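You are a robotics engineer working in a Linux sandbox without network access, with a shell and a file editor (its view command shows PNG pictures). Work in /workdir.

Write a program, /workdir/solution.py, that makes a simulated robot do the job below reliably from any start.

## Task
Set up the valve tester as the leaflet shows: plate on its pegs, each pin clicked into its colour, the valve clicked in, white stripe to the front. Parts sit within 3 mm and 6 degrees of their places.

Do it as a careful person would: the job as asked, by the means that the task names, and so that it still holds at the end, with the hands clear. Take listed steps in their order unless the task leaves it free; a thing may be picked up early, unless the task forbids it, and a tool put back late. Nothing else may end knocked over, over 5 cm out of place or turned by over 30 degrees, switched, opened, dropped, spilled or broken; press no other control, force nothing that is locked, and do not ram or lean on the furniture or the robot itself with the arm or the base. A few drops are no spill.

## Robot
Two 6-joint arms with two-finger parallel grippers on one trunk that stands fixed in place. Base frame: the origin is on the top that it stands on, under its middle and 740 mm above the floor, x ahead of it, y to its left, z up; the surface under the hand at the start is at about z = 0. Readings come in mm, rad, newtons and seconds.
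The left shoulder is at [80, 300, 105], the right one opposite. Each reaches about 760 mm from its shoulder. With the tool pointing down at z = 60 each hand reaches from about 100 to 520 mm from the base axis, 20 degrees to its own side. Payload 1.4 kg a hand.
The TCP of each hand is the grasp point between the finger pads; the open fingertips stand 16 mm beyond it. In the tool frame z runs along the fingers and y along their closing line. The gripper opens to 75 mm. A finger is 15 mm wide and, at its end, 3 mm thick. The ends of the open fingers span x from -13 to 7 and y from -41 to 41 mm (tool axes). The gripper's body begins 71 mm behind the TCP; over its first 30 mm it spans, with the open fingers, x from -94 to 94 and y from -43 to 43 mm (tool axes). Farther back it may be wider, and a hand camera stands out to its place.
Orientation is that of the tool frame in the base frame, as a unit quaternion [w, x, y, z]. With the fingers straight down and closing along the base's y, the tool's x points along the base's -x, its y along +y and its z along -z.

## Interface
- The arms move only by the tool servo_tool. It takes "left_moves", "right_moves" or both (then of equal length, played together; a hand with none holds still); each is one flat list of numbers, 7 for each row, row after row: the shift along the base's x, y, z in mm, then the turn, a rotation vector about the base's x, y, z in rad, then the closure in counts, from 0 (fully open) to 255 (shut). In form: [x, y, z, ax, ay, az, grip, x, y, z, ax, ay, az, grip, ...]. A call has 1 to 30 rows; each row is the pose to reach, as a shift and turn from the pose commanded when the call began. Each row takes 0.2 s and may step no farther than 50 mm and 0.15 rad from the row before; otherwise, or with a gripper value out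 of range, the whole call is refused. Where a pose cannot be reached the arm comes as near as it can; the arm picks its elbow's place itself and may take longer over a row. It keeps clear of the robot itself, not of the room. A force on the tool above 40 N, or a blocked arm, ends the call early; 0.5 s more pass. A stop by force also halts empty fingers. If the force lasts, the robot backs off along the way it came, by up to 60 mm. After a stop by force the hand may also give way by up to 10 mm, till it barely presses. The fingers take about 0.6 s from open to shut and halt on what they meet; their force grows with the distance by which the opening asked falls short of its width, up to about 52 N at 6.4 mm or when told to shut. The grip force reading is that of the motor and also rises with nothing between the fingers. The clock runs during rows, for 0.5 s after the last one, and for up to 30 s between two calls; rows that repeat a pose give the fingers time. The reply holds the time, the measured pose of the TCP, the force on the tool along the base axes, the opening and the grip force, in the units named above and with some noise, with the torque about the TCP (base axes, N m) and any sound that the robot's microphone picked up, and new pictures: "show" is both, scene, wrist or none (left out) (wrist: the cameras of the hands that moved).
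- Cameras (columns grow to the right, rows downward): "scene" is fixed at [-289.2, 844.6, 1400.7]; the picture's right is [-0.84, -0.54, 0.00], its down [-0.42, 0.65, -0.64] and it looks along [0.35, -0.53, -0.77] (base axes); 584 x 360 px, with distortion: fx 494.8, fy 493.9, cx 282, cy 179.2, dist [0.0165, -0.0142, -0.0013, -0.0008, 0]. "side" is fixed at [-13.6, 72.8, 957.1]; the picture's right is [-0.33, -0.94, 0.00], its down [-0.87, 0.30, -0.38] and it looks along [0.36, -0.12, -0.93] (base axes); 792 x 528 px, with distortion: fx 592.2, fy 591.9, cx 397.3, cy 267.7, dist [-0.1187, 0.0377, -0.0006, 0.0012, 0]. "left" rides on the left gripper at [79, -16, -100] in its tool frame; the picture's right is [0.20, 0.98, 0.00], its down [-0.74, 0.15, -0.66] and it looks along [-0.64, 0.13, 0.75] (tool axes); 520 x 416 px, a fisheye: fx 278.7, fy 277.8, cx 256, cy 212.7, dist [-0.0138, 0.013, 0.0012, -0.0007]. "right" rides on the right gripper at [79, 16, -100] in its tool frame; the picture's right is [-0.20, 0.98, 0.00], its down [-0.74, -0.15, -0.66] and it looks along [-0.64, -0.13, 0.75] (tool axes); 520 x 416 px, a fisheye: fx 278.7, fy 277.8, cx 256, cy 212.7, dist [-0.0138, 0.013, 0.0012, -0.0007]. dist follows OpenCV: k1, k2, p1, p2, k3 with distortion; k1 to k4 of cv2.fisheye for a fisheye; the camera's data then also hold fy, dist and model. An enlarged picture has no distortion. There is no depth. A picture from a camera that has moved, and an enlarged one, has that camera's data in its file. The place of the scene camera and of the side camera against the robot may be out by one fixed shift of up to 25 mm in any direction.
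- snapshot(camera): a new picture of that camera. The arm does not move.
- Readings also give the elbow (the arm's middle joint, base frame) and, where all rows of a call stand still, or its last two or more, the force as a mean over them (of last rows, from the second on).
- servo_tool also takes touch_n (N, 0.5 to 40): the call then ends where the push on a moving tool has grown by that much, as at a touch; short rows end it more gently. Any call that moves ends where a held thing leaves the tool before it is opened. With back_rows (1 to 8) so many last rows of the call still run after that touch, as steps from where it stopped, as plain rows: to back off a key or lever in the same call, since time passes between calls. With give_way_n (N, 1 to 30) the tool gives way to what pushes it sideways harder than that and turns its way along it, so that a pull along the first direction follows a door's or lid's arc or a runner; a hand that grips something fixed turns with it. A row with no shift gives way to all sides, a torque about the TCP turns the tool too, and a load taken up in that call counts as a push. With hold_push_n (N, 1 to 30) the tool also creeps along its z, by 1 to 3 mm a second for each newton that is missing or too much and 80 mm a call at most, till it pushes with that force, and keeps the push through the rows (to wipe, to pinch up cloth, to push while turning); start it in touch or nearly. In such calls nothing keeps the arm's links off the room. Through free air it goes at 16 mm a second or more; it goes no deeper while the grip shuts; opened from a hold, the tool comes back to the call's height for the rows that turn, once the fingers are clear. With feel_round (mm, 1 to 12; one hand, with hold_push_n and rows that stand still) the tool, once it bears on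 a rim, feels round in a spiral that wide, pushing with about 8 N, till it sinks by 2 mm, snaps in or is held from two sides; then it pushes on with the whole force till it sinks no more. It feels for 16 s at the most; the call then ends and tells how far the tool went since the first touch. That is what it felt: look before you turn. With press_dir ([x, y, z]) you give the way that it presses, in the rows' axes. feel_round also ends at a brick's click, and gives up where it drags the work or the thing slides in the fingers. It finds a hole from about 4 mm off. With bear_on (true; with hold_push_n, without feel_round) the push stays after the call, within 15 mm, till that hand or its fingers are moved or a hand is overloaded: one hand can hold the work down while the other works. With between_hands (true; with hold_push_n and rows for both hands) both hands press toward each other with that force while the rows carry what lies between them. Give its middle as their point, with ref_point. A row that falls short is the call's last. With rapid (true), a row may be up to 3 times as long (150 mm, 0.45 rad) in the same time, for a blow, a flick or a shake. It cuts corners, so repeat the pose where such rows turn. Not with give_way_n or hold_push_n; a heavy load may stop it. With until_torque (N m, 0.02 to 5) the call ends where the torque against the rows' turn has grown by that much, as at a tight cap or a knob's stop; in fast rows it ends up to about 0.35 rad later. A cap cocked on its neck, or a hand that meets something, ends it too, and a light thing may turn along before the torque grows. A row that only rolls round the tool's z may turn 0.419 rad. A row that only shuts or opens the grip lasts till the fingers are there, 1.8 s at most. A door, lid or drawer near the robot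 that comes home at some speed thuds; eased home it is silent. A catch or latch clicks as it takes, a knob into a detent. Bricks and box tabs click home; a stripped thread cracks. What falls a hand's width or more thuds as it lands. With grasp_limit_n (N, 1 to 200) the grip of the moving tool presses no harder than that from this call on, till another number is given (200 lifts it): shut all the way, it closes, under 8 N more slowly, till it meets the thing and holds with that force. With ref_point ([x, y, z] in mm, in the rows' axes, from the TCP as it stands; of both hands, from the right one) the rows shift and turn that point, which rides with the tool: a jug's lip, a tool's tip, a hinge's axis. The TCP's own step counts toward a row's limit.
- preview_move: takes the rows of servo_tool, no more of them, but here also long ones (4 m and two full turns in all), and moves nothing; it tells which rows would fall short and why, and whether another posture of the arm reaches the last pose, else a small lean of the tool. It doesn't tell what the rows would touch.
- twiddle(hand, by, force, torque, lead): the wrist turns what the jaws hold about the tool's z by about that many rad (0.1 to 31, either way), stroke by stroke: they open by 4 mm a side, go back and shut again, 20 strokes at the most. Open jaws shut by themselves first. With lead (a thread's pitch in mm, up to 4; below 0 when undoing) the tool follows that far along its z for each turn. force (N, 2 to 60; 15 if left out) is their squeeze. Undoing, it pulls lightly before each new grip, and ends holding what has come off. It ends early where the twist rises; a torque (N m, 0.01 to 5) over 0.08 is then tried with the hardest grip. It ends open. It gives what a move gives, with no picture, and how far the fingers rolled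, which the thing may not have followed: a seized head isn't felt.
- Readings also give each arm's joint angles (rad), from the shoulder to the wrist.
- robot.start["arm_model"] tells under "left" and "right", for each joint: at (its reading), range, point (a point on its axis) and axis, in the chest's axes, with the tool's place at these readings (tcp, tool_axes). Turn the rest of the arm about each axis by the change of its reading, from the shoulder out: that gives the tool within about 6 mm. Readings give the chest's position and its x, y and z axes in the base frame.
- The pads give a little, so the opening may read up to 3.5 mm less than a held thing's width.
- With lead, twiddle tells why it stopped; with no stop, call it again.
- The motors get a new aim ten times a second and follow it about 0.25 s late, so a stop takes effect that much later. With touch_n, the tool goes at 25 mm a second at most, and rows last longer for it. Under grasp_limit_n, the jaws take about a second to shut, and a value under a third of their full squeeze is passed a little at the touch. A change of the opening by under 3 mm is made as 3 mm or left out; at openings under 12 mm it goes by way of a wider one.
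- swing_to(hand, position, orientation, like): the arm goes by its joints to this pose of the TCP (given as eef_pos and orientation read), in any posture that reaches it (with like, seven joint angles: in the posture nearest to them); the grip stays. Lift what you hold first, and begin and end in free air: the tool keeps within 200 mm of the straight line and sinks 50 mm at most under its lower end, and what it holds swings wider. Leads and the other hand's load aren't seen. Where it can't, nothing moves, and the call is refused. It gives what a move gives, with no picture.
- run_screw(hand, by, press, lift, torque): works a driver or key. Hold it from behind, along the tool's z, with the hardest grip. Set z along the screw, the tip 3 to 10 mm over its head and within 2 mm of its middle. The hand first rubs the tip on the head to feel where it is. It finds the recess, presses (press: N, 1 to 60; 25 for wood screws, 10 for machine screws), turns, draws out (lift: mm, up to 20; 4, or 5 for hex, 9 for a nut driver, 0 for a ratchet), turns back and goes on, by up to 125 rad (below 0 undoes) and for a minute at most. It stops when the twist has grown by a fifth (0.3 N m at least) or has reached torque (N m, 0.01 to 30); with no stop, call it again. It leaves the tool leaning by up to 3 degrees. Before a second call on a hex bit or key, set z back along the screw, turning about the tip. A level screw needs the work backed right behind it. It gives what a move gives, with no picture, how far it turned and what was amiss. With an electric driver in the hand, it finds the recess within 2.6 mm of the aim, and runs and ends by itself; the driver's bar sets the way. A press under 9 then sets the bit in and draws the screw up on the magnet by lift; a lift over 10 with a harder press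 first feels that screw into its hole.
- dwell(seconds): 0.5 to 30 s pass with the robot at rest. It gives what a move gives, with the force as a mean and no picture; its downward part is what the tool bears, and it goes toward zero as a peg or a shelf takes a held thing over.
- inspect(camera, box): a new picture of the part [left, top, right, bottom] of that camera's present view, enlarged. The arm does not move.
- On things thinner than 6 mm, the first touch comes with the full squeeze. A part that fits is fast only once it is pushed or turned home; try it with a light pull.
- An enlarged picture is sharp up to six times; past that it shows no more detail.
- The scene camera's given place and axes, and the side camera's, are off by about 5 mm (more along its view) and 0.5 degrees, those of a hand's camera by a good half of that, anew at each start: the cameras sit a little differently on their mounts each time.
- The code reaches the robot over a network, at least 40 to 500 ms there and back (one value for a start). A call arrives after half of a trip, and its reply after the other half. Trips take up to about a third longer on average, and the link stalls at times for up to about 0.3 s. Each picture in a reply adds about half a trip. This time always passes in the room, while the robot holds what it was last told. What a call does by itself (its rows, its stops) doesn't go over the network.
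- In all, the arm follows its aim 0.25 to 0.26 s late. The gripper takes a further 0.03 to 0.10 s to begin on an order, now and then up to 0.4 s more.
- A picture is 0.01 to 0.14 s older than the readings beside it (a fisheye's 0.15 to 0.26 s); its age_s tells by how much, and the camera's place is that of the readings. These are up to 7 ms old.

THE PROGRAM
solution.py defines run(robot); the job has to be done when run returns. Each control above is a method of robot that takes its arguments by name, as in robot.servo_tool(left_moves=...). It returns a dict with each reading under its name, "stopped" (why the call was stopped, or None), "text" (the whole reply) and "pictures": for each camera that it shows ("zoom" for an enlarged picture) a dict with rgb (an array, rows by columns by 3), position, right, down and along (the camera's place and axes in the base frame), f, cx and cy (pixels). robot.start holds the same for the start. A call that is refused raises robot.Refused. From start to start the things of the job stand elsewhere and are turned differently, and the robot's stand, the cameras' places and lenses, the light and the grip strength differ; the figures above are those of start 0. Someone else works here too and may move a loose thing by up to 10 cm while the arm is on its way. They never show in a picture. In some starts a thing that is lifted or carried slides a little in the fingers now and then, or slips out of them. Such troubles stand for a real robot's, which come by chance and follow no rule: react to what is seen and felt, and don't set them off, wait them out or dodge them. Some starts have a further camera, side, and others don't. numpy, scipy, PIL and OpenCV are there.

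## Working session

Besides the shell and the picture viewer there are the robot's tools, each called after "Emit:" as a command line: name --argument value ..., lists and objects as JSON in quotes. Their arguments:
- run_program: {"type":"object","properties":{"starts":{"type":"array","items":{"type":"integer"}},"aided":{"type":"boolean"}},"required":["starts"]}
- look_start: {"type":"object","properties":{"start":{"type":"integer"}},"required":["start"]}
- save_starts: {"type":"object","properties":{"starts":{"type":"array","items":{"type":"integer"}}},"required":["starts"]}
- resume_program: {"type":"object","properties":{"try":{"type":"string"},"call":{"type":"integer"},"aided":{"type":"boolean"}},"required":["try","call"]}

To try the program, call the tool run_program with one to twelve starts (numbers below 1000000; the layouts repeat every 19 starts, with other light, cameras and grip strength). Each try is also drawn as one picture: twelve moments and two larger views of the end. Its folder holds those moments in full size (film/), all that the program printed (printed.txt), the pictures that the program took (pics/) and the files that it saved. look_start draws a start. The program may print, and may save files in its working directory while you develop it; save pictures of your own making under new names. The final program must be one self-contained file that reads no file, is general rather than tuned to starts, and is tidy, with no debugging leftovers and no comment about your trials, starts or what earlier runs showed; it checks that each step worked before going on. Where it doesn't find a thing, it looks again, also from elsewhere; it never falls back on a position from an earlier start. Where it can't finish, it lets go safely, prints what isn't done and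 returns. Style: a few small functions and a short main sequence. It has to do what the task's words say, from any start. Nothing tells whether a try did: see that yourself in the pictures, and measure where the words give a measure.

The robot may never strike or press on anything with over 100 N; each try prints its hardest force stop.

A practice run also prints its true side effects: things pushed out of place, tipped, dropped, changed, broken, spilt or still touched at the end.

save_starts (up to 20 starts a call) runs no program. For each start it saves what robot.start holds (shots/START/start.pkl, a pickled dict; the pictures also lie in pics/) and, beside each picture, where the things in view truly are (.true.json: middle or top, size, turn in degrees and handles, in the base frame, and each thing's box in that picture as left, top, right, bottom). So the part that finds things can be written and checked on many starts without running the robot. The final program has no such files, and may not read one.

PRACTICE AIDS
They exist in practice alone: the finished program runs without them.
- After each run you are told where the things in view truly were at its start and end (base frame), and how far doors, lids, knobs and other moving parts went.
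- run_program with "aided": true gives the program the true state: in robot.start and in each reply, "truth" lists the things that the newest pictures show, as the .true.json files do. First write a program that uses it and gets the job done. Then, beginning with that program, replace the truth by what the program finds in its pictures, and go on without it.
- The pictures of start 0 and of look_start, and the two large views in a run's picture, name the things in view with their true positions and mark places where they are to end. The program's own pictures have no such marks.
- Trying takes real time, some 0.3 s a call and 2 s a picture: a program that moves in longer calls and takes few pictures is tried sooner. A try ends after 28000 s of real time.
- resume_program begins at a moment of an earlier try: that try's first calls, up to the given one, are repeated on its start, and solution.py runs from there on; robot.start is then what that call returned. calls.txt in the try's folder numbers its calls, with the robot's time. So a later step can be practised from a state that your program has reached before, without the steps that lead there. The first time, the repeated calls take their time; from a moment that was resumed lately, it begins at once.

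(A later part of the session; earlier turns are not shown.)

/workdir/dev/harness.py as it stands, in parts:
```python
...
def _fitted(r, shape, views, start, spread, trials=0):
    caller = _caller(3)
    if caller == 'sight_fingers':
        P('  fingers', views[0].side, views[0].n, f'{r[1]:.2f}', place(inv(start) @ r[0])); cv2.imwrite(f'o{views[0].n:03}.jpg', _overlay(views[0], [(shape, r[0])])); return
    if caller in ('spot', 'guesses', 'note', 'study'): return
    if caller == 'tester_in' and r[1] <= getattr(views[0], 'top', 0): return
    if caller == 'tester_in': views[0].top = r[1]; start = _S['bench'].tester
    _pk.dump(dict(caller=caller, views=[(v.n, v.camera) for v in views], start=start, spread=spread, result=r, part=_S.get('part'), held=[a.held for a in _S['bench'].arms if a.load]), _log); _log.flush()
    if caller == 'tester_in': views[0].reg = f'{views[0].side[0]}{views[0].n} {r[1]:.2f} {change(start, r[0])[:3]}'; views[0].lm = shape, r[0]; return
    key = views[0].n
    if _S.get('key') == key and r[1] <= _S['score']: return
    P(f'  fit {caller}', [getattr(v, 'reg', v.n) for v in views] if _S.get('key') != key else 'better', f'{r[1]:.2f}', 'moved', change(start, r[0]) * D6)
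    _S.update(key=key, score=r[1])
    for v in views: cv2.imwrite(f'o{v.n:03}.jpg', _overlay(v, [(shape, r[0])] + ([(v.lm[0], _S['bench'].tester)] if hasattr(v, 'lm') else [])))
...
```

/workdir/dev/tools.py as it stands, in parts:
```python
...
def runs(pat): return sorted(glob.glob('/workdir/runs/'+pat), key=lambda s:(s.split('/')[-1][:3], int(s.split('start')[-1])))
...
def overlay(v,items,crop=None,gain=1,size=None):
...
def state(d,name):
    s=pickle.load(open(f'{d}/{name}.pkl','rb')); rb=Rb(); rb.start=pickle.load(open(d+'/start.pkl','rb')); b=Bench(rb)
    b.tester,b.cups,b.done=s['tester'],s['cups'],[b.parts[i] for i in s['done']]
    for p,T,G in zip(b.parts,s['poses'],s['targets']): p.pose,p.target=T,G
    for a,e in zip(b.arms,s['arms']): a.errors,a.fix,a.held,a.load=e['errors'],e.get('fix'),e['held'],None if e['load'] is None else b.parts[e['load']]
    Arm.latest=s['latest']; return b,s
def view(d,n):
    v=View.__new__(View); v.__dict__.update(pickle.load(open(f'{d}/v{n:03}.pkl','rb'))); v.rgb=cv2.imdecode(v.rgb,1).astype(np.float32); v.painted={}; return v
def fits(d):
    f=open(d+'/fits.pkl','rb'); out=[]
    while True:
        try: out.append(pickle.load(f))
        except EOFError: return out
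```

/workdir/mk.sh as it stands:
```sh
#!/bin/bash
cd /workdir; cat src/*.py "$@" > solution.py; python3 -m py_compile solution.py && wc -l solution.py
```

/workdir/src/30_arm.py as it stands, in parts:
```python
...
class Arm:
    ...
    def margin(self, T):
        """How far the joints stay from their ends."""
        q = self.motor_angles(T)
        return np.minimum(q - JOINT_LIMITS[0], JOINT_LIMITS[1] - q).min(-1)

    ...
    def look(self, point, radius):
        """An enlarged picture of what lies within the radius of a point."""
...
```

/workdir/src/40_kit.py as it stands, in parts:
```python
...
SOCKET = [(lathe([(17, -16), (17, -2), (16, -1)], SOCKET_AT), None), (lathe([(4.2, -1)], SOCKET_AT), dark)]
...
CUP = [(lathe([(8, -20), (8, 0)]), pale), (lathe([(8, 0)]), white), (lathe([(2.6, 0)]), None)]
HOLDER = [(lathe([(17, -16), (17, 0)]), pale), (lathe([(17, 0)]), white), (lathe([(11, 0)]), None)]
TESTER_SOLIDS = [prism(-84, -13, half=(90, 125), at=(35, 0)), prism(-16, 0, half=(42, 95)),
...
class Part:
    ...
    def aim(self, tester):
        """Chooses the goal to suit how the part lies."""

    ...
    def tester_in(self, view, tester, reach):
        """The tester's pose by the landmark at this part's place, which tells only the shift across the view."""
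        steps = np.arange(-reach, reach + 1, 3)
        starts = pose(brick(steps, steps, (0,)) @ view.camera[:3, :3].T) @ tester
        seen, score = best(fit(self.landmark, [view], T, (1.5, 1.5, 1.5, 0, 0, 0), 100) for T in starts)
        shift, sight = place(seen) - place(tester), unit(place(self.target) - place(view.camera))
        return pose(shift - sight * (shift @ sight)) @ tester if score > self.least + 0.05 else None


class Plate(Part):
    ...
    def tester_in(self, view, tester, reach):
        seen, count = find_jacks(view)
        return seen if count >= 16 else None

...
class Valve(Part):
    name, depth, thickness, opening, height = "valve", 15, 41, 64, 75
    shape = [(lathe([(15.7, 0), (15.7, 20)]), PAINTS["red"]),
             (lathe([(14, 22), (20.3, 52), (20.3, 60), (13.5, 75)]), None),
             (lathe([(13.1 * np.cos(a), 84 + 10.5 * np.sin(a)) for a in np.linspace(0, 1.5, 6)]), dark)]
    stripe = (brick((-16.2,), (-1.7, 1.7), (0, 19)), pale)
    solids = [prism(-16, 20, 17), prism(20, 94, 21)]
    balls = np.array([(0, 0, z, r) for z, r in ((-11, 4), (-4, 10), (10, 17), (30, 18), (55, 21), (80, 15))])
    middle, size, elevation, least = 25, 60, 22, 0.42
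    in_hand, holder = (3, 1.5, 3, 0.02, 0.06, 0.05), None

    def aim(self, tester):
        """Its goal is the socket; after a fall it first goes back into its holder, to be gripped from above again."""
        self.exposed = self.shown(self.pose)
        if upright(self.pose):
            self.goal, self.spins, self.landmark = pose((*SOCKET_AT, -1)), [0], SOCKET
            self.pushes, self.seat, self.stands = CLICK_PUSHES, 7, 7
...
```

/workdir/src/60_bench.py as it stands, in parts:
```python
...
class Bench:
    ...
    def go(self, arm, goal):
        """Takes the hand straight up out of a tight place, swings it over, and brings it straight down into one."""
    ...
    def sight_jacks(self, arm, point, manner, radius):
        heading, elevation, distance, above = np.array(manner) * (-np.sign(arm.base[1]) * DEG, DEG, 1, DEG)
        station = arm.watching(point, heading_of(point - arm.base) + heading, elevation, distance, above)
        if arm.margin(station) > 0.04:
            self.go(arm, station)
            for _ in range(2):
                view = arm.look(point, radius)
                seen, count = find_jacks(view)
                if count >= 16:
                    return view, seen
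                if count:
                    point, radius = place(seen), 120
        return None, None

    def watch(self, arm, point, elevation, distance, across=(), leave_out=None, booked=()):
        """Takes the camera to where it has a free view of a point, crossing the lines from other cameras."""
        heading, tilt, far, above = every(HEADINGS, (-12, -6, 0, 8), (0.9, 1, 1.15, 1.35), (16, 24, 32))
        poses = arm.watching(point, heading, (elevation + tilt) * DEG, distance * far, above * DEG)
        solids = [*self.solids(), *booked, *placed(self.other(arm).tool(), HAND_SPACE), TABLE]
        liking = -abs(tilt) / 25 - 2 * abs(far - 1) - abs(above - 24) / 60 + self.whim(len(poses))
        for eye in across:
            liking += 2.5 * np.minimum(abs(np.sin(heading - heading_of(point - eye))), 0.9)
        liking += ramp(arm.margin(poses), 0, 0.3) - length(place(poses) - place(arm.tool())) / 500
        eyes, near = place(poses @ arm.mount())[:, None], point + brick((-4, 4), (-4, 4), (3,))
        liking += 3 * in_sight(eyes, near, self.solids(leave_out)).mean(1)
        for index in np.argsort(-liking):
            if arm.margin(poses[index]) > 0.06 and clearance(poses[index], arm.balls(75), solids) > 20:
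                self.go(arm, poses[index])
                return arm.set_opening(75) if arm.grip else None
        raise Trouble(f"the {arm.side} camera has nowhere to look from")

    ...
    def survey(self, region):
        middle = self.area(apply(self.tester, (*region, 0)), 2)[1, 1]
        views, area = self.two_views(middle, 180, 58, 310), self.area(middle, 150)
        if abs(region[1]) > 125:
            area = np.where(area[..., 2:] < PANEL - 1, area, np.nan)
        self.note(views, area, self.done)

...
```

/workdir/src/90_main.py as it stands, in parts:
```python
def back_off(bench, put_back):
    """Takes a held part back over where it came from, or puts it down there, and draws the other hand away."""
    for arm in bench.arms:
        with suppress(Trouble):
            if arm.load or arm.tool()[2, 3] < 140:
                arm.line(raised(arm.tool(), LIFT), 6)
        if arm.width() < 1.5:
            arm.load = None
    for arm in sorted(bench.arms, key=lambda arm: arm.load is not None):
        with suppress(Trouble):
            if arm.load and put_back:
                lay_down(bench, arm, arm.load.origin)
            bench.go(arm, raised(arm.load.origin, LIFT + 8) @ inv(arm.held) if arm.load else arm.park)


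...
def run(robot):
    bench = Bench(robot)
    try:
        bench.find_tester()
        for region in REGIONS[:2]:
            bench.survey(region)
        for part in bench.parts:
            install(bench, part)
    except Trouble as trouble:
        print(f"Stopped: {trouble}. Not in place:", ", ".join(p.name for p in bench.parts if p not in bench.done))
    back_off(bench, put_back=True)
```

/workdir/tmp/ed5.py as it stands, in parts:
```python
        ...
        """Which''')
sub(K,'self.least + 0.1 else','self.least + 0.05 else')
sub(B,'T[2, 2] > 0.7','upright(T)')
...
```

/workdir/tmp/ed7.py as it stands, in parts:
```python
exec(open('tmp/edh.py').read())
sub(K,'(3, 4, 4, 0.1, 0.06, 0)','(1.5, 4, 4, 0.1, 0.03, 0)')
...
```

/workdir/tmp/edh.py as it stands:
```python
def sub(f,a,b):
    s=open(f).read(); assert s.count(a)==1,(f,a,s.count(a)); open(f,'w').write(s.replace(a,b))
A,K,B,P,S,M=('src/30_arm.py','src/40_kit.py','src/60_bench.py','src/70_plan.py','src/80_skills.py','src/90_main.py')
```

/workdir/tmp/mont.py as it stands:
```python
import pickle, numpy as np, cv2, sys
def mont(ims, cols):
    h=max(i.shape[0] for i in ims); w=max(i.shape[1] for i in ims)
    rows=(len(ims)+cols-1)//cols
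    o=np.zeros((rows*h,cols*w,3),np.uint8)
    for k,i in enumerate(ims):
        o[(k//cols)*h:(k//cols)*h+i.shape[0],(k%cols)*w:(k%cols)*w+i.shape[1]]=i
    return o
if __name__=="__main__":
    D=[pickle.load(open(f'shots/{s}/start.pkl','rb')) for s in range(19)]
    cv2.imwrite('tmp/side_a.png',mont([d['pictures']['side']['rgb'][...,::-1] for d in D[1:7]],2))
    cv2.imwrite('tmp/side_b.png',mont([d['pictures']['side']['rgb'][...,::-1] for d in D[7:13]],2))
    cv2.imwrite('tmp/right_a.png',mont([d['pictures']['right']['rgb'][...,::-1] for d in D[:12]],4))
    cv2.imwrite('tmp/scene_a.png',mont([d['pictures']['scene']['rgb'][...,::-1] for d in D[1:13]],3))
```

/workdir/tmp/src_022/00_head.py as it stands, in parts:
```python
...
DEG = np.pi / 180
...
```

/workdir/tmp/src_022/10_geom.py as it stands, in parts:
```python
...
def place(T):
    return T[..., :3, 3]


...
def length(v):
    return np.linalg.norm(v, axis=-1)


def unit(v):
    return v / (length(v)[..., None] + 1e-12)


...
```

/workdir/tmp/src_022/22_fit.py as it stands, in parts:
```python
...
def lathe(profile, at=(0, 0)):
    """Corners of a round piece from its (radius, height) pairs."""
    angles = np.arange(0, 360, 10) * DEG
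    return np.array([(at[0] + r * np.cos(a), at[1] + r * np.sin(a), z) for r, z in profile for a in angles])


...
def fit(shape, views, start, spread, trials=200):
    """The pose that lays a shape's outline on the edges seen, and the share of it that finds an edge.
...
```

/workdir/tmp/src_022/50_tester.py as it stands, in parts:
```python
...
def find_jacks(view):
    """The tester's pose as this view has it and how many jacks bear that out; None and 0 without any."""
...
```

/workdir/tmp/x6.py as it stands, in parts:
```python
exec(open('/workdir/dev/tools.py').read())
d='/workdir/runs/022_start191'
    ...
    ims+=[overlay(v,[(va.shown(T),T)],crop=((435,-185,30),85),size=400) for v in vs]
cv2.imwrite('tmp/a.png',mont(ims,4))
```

```bash
cd /workdir && grep -v "preview ref" runs/024_start191/out.txt | cut -c1-200; cd runs/024_start191; ls o*.jpg | tr '\n' ' '
```

```text
[1 1001s] ===== valve
   [2 1003s] r n6 [-1.9  2.9 21. ]  pos [ 408.1 -249.2  209.3] F [ 1.7 -1.7 -0.8] w 74.8  
[5 1008s]   STUDY valve v1 0.60 [ 422.6 -198.1   35.9] z-axis [71. 70. -6.] hd 45
[5 1008s] plan valve 0.4s right tool z [ 21.  20. -96.] x [-68. -67. -29.] grip [-7.1  0.   7.4] rest [ 451.4 -215.9   27. ]
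[5 1008s] -- pick
   [6 1015s] r n3 [0. 0. 0.]  pos [ 373.6 -176.1  222.9] F [ 2.4 -0.5  1.8] w 63.8  
[13 1026s]   fit look_again [3] 0.55 moved [-3.9 -1.1 -0.2 -0.5  0.4 -0.8]
[18 1032s]   fit look_again [4] 0.60 moved [-0.9  0.7  0.2  0.2 -0.2  0.2]
   [21 1038s] r n3 [0. 0. 0.] {'grasp_limit_n': 20} pos [ 444.  -183.    46.7] F [-0.3 -0.6  0. ] w 31.2  
   [23 1042s] r n3 [0. 0. 0.] {'grasp_limit_n': 200} pos [ 441. -184.   76.] F [ 2.7  0.8 -1.7] w 30.8  
[23 1042s] -- lay_down
[35 1062s] -- let_go
   [36 1064s] r n3 [0. 0. 0.]  pos [ 467.9 -210.8   35.5] F [0.8 0.8 1.8] w 59.8  
   [41 1074s] r n3 [0. 0. 0.]  pos [ 400.3 -209.6  195.7] F [2.7 1.3 1.7] w 74.8  
[44 1080s]   STUDY valve v5 0.62 [ 453.4 -219.7   26.1] z-axis [ -1. -99.  11.] hd -91
[44 1080s] plan valve 0.2s right tool z [ -2.  40. -92.] x [ 2. 92. 40.] grip [-6.9  0.  60. ] rest None
[44 1080s] -- pick
   [45 1086s] r n3 [0. 0. 0.]  pos [ 432.1 -297.   199.7] F [-1.5  1.3 -1.7] w 63.8  
[50 1096s]   fit look_again [7] 0.48 moved [-3.7  0.4  0.4 -0.1  0.   0.4]
[57 1106s]   fit look_again [8] 0.51 moved [-0.4  0.1  0.3 -0.1  0.1  0.7]
   [61 1113s] r n3 [0. 0. 0.] {'grasp_limit_n': 20} pos [ 466.2 -276.4   39.3] F [-1.8  0.1  1.7] w 40.7  
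   [63 1116s] r n3 [0. 0. 0.] {'grasp_limit_n': 200} pos [ 463.9 -276.4   63. ] F [ 1.1 -0.6 -2.2] w 40.3  
[63 1116s] -- insert
   [64 1121s] l n22 [ 118.  -397.2  -72.2]  pos [427.7 -86.7 184.2] F [-3.5  2.8 -1.1] w 74.8  
[68 1131s] TROUBLE the right camera does not make out the place of the valve
[68 1131s] -- back_off
[71 1145s] -- insert
[75 1156s] -- line_up
[81 1162s]   fit measure ['l13 0.42 [ 0.4 -0.6 -0.5]', 'r14 0.54 [-0.   0.4 -2.1]'] 0.52 moved [-1.8 -0.8 -1.3 -1.1  1.9 -0.2]
[81 1162s]   fit measure better 0.53 moved [-1.9 -0.9 -1.3 -1.   1.8 -0.1]
[81 1162s]      off [-2.6 -0.8 26.6 -1.   1.6  0.2]
[85 1166s]   fit measure ['l15 0.33 [ 0.7 -0.7 -0.5]', 'r16 0.40 [ 0.  -1.4 -0.3]'] 0.57 moved [ 0.2  0.1  0.1  0.4 -0.4  0. ]
[85 1166s]   fit measure better 0.57 moved [ 0.2  0.2  0.   0.5 -0.5  0.1]
[85 1166s]      off [ 0.5  0.3 16.8  0.1 -0.2  0.1]
[92 1173s]   fit measure ['l17 0.21 [ 0.4 -0.5 -0.5]', 'r18 0.21 [ 0.6 -0.6 -2.2]'] 0.54 moved [-0.  -0.   0.2 -1.3  1.1  0.1]
[92 1173s]   fit measure better 0.54 moved [ 0.   0.3 -0.2 -1.7  1.2  0.2]
[92 1173s]      off [ 1.2 -0.3  0.1 -0.9  1.2  0.1]
[92 1173s] -- let_go
   [93 1176s] r n3 [0. 0. 0.]  pos [ 417.5 -201.   106.2] F [-0.5 -0.3  2.2] w 75.0  
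[97 1179s]   fit in_place [19, 20] 0.54 moved [ 2.6 -1.5  1.5  0.5 -0.3  1.1]
[97 1179s] NOT HOME  [ 2.6 -1.5  1.5  0.5 -0.3  1.1]
[103 1195s]   STUDY valve v21 0.65 [ 405.4 -205.3   27.5] z-axis [  2.   1. 100.] hd 46
[103 1195s] plan valve 0.1s right tool z [ 30.  55. -78.] x [-38. -68. -63.] grip [-6.6 -1.8 91.1] rest None
[103 1195s] -- pick
   [104 1200s] r n3 [0. 0. 0.]  pos [ 371.3 -168.   195.7] F [-2.7 -2.9 -3.4] w 64.0  
[109 1211s]   fit look_again [23] 0.71 moved [-1.  -0.1 -0.4 -0.1 -0.6  0.6]
[113 1216s]   fit look_again [24] 0.67 moved [-0.1  0.5 -0.4 -0.2 -0.  -0.7]
   [117 1221s] r n3 [0. 0. 0.] {'grasp_limit_n': 200} pos [ 421.3 -202.2  129. ] F [ 2.2 -0.5  0.5] w 25.3  
   [119 1224s] r n3 [0. 0. 0.] {'grasp_limit_n': 200} pos [ 419.6 -202.4  159.4] F [-1.2 -0.1 -1.8] w 25.3  
[119 1224s] -- insert
[121 1229s] TROUBLE the left camera does not make out the place of the valve
[121 1229s] -- back_off
[123 1237s] -- lay_down
[135 1251s] -- let_go
   [136 1253s] r n3 [0. 0. 0.]  pos [ 422.5 -201.9  127.2] F [ 0.8 -0.3  2. ] w 62.0  
   [142 1266s] r n3 [0. 0. 0.]  pos [ 398.2 -277.   204.9] F [-1.6 -0.4 -1.1] w 75.0  
[145 1271s]   STUDY valve v26 0.63 [ 405.1 -205.1   28.8] z-axis [ -1.   1. 100.] hd 42
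[145 1271s] plan valve 0.1s right tool z [ 16.  47. -87.] x [-27. -83. -49.] grip [-4.4 -2.6 91.9] rest None
[145 1271s] -- pick
   [146 1278s] r n3 [0. 0. 0.]  pos [ 331.8 -207.3  192.3] F [1.6 0.1 0.9] w 64.0  
[150 1285s]   fit look_again [28] 0.62 moved [-0.   0.3 -0.6  0.4 -0.   1.4]
[153 1288s]   fit look_again [29] 0.62 moved [-0.  -0.4 -0.2 -0.1  0.2  0.1]
   [156 1292s] r n3 [0. 0. 0.] {'grasp_limit_n': 200} pos [ 424.2 -201.2  126.4] F [-1.7  0.1  0.3] w 25.1  
   [158 1296s] r n3 [0. 0. 0.] {'grasp_limit_n': 200} pos [ 422.  -201.5  160.1] F [-4.4 -0.1 -2.7] w 25.1  
[158 1296s] -- insert
[162 1306s] -- line_up
[166 1310s]   fit measure ['l32 0.88 [0.1 0.5 0.3]', 'r33 0.67 [ 0.3  0.3 -0.3]'] 0.58 moved [ 0.7  1.   0.3 -0.   0.1  0. ]
[166 1310s]   fit measure better 0.59 moved [ 0.9  1.2  0.2 -0.1  0.1 -0. ]
[166 1310s]      off [-0.3  0.4 25.7 -0.5  0.4 -0. ]
[170 1314s]   fit measure ['l34 0.69 [0.1 0.5 0.3]', 'r35 0.57 [-0.2 -1.7  1. ]'] 0.61 moved [-0.4 -0.1  0.2 -0.1 -0.2  0.1]
[170 1314s]      off [-0.1  0.9 17.2  0.2 -0.5 -0.2]
   [184 1329s] r n5 [-15.7 -11.4  -9.9]  pos [399.8 -44.7 184.6] F [ 5.3  3.6 24.7] w 25.1  {'heard': 'snap'}
[185 1332s] -- let_go
   [186 1334s] r n3 [0. 0. 0.]  pos [405.6 -45.1 199.8] F [ 1.7  0.5 -1.9] w 62.0  
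[190 1337s]   fit in_place [36, 37] 0.58 moved [-0.2 -0.2 -0.7 -0.3  0.4 -0.2]
[190 1337s] inserted snap [-0.2 -0.2 -0.7 -0.3  0.4 -0.2]
[190 1337s] -- back_off
[192 1345s] end; pictures 37 cpu 40
o001.jpg o002.jpg o003.jpg o004.jpg o005.jpg o006.jpg o007.jpg o008.jpg o013.jpg o014.jpg o015.jpg o016.jpg o017.jpg o018.jpg o019.jpg o020.jpg o021.jpg o022.jpg o023.jpg o024.jpg o026.jpg o027.jpg o028.jpg o029.jpg o032.jpg o033.jpg o034.jpg o035.jpg o036.jpg o037.jpg 
```

View /workdir/runs/024_start191/film.png

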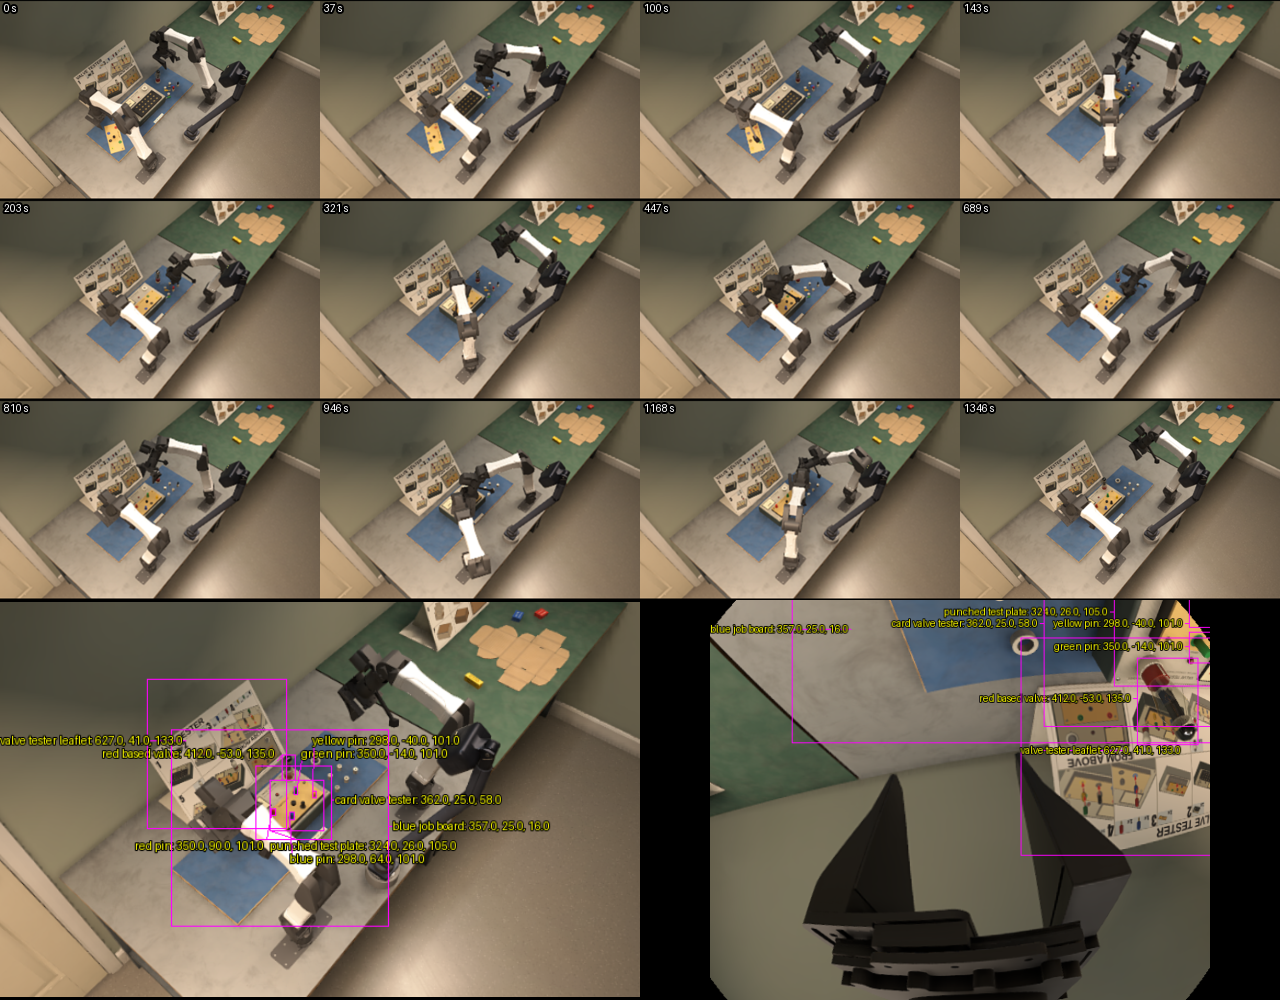

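```bash
cd /workdir && cat > tmp/x7.py <<'E'
exec(open('/workdir/dev/tools.py').read())
d='/workdir/runs/024_start191'
ims=[]
for f in fits(d):
    if f['caller']=='tester_in' and f['views'][0][0] in (9,10,11,12,25): print(f['views'][0][0],round(f['result'][1],2))
for n in (9,10,11,12,25):
    im=cv2.resize(view(d,n).rgb.astype(np.uint8)[...,::-1],(400,400)); cv2.putText(im,str(n),(3,14),0,.5,(0,255,255)); ims.append(im)
for n in (13,14,16): ims.append(cv2.resize(cv2.imread(f'{d}/o{n:03}.jpg'),(400,400)))
cv2.imwrite('tmp/a.png',mont(ims,4))
E
python3 tmp/x7.py | sort -k1,1n -k2,2nr | awk '!s[$1]++'
```

```text
9 0.73
10 0.38
11 0.71
12 0.57
25 0.25
```

View /workdir/tmp/a.png

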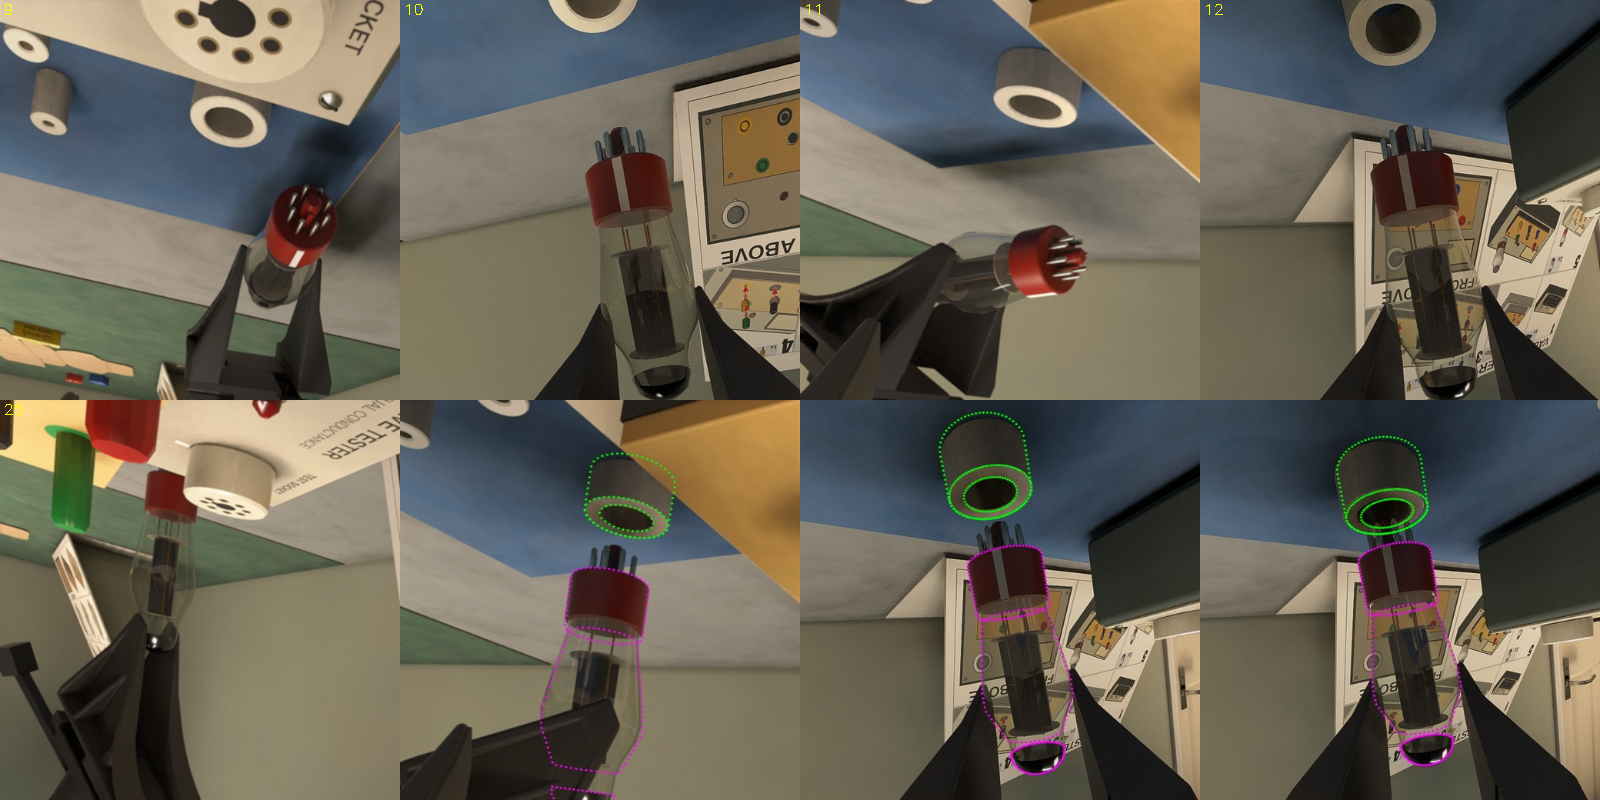

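```bash
cd /workdir && cat > tmp/x8.py <<'E'
exec(open('/workdir/dev/tools.py').read())
d='/workdir/runs/024_start191'
b,s=state(d,'trouble121'); va=b.parts[-1]; va.aim(b.tester); v=view(d,25)
print('elev',np.degrees(np.arcsin(unit(place(v.camera)-place(va.target))[2])), length(place(v.camera)-place(va.target)))
va.least=0
for r in (6,12):
    T=va.tester_in(v,b.tester,r); print(place(T)-place(b.tester), fit(SOCKET,[v],T,(1.5,1.5,1.5,0,0,0),100)[1])
cv2.imwrite('tmp/a.png',overlay(v,[(SOCKET,b.tester),(SOCKET,T)],crop=(place(va.target),35),size=600))
for d in runs('02[12]*'):
    for f in fits(d) if os.path.exists(d+'/fits.pkl') else []:
        pass
E
python3 tmp/x8.py; grep -h -A12 "===== valve" runs/02[12]*/out.txt | head -0; for d in runs/02[12]*; do sed -n '/===== valve/,$p' $d/out.txt 2>/dev/null| grep -m1 "fit measure" | cut -c1-110; done
```

```text
elev 11.035454715573888 284.42947647738504
[-1.51  0.42 -4.15] 0.24317841
[-1.51  0.42 -4.15] 0.24317841
[613 991s]   fit measure ['l143 0.91 [ 0.1  0.6 -0. ]', 'r144 0.76 [-0.5  0.3  1. ]'] 0.65 moved [ 0.4 -0.1  0
[1162 1958s]   fit measure ['l219 0.89 [ 0.4  0.2 -0. ]', 'r220 0.68 [-1.2 -0.9  0.2]'] 0.61 moved [ 0.4  0.5 
[634 869s]   fit measure ['l120 0.87 [0.  0.2 0.2]', 'r121 0.85 [-0.3 -0.   0.7]'] 0.57 moved [ 0.  -0.   0.3 
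[992 1117s]   fit measure ['l180 0.95 [ 0.1 -0.2  0. ]', 'r181 0.76 [-0.7 -0.7  1.3]'] 0.63 moved [ 0.2  0.  -
[559 859s]   fit measure ['l138 0.96 [-0.1  0.5  0.4]', 'r139 0.61 [-0.2 -0.7  1. ]'] 0.61 moved [ 0.5 -0.1 -1
[710 812s]   fit measure ['l130 0.87 [0.  0.2 0.2]', 'r131 0.71 [-0.2 -0.3  0.8]'] 0.55 moved [ 1.3  0.3 -0.6 
[841 1052s]   fit measure ['l141 0.91 [-0.   0.6  0.2]', 'r142 0.70 [-0.5  0.1  1.1]'] 0.58 moved [ 0.7  0.2 -
[565 852s]   fit measure ['l135 0.88 [0.2 0.1 0.1]', 'r136 0.74 [-0.6  0.2  1.1]'] 0.60 moved [ 1.   0.4  0.6 
[560 942s]   fit measure ['l133 0.95 [0.1 0.  0.1]', 'r134 0.53 [-0.3  0.6  1.2]'] 0.63 moved [-0.5 -0.8  1.  
[792 1040s]   fit measure ['l142 0.87 [ 0.4 -0.7 -0.3]', 'r143 0.71 [-0.6  0.1  1.5]'] 0.64 moved [ 1.1 -0.1 -
[661 870s]   fit measure ['l151 0.80 [ 0.1  0.6 -0.2]', 'r152 0.74 [-0.3 -0.2  1.2]'] 0.59 moved [ 1.   0.5 -0
[492 924s]   fit measure ['l122 0.95 [-0.   0.1 -0. ]', 'r123 0.69 [-0.1  0.1  1.6]'] 0.50 moved [ 1.1  0.8 -1
[492 745s]   fit measure ['l115 0.90 [ 0.3  0.3 -0.2]', 'r116 0.63 [-1.   0.6  1. ]'] 0.61 moved [ 1.1  0.7 -0
[496 908s]   fit measure ['l123 0.73 [0.1 0.4 0.2]', 'r124 0.68 [-0.4  0.2  1.2]'] 0.59 moved [ 0.1 -0.   0.1 
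[3111 2245s]   fit measure ['l159 0.76 [ 0.5 -1.3 -0.5]', 'r160 0.76 [-0.4  0.2  0.8]'] 0.58 moved [ 1.9  0.4 
[2888 1522s]   fit measure ['l172 0.95 [0.1 0.3 0.3]', 'r173 0.76 [-0.  -0.4  1.3]'] 0.59 moved [ 1.2  0.4 -1.
[525 813s]   fit measure ['l119 0.91 [ 0.4 -0.9 -0.3]', 'r120 0.67 [-0.6  0.   1.3]'] 0.64 moved [ 1.9  1.3 -1
[514 752s]   fit measure ['l122 0.73 [ 0.2 -0.5 -0.2]', 'r123 0.77 [-0.6  0.   1.1]'] 0.64 moved [ 1.3  0.2 -1
[1194 1146s]   fit measure ['l149 0.92 [0.2 1.1 0.2]', 'r150 0.74 [ 0.1 -0.5  1. ]'] 0.64 moved [ 1.3  0.3 -1.
[438 567s]   fit measure ['l101 0.93 [ 0.4 -1.3 -0.5]', 'r102 0.69 [ 0.7  0.4 -0.2]'] 0.60 moved [ 0.9  0.1 -0
```

View /workdir/tmp/a.png

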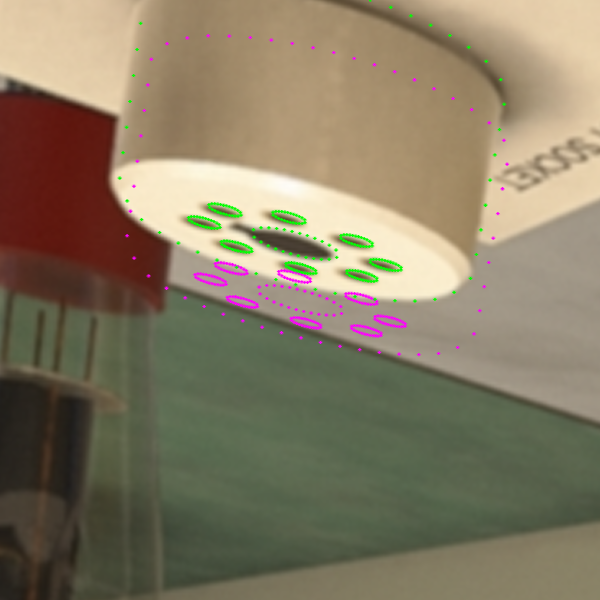

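```bash
cd /workdir && cat > tmp/ed8.py <<'E'
exec(open('tmp/edh.py').read())
sub(K,'(lathe([(17, 0)]), white), (lathe([(11, 0)]), None)]','(lathe([(17, 0)]), None), (lathe([(11, 0)]), None)]')
sub(K,'self.least + 0.05 else','self.least + 0.1 else')
sub(K,'25, 60, 22, 0.42','25, 60, 22, 0.37')
sub(B,'(elevation + tilt) * DEG, distance * far','np.maximum(elevation + tilt, 16) * DEG, distance * far')
sub(B,'''        if arm.margin(station) > 0.04:
            self.go(arm, station)
            for _ in range(2):
                view = arm.look(point, radius)
                seen, count = find_jacks(view)
                if count >= 16:
                    return view, seen
                if count:
                    point, radius = place(seen), 120
        return None, None
''','''        if arm.margin(station) < 0.04:
            return None, None
        with suppress(Trouble):     # wherever the hand gets to, its view may serve
            self.go(arm, station)
        for _ in range(2):
            view = arm.look(point, radius)
            seen, count = find_jacks(view)
            if count >= 16:
                return view, seen
            if count:
                point, radius = place(seen), 120
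        return None, None
''')
sub(M,'''            bench.survey(region)
''','''            with suppress(Trouble):
                bench.survey(region)
''')
E
python3 tmp/ed8.py; ./mk.sh dev/harness.py; export OMP_NUM_THREADS=1; timeout 300 python3 dev/fake.py 280 1 2>&1 | tail -12 | cut -c1-200
```

```text
1430 solution.py
Traceback (most recent call last):
  File "/workdir/dev/fake.py", line 49, in <module>
    N.append([solve(b,p,False) for p in b.parts])
              ~~~~~^^^^^^^^^^^
  File "/workdir/dev/fake.py", line 24, in solve
    a,g,rest=plan(b,p); w=b.other(a); b.park(w); b.go(a,raised(p.pose@g,LIFT+8)); g=inv(seated(inv(g))); a.load,a.held=p,inv(g)
             ~~~~^^^^^
  File "<string>", line 1114, in plan
  File "<string>", line 1075, in homing
AttributeError: 'Valve' object has no attribute 'goal'
```

```bash
cd /workdir && sed -i 's/a,g,rest=plan(b,p);/p.aim(b.tester); a,g,rest=plan(b,p);/' dev/fake.py; export OMP_NUM_THREADS=1; timeout 400 python3 dev/fake.py 280 1 2>&1 | tail -8 | cut -c1-200
```

```text
[243. -25.] plat l[t20 h72 m0.42] FAIL no free way for the left arm 1s
[243.  75.] red  r[t40 h33 m0.31] al-5 rest[  45. -260.] r[t-33 h-75 m0.60] FAIL the left camera has nowhere to look from 5s
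[243.  75.] blac r[t25 h90 m0.55]->[t25 h105 m0.54] watch d288 e19 x0.61 1s
[[1, 1, 2, 2, 2, 1, 1], [9, 2, 2, 1, 2, 1, 1], [1, 2, 1, 2, 1, 1, 1], [1, 2, 9, 2, 1, 6, 1]]
```

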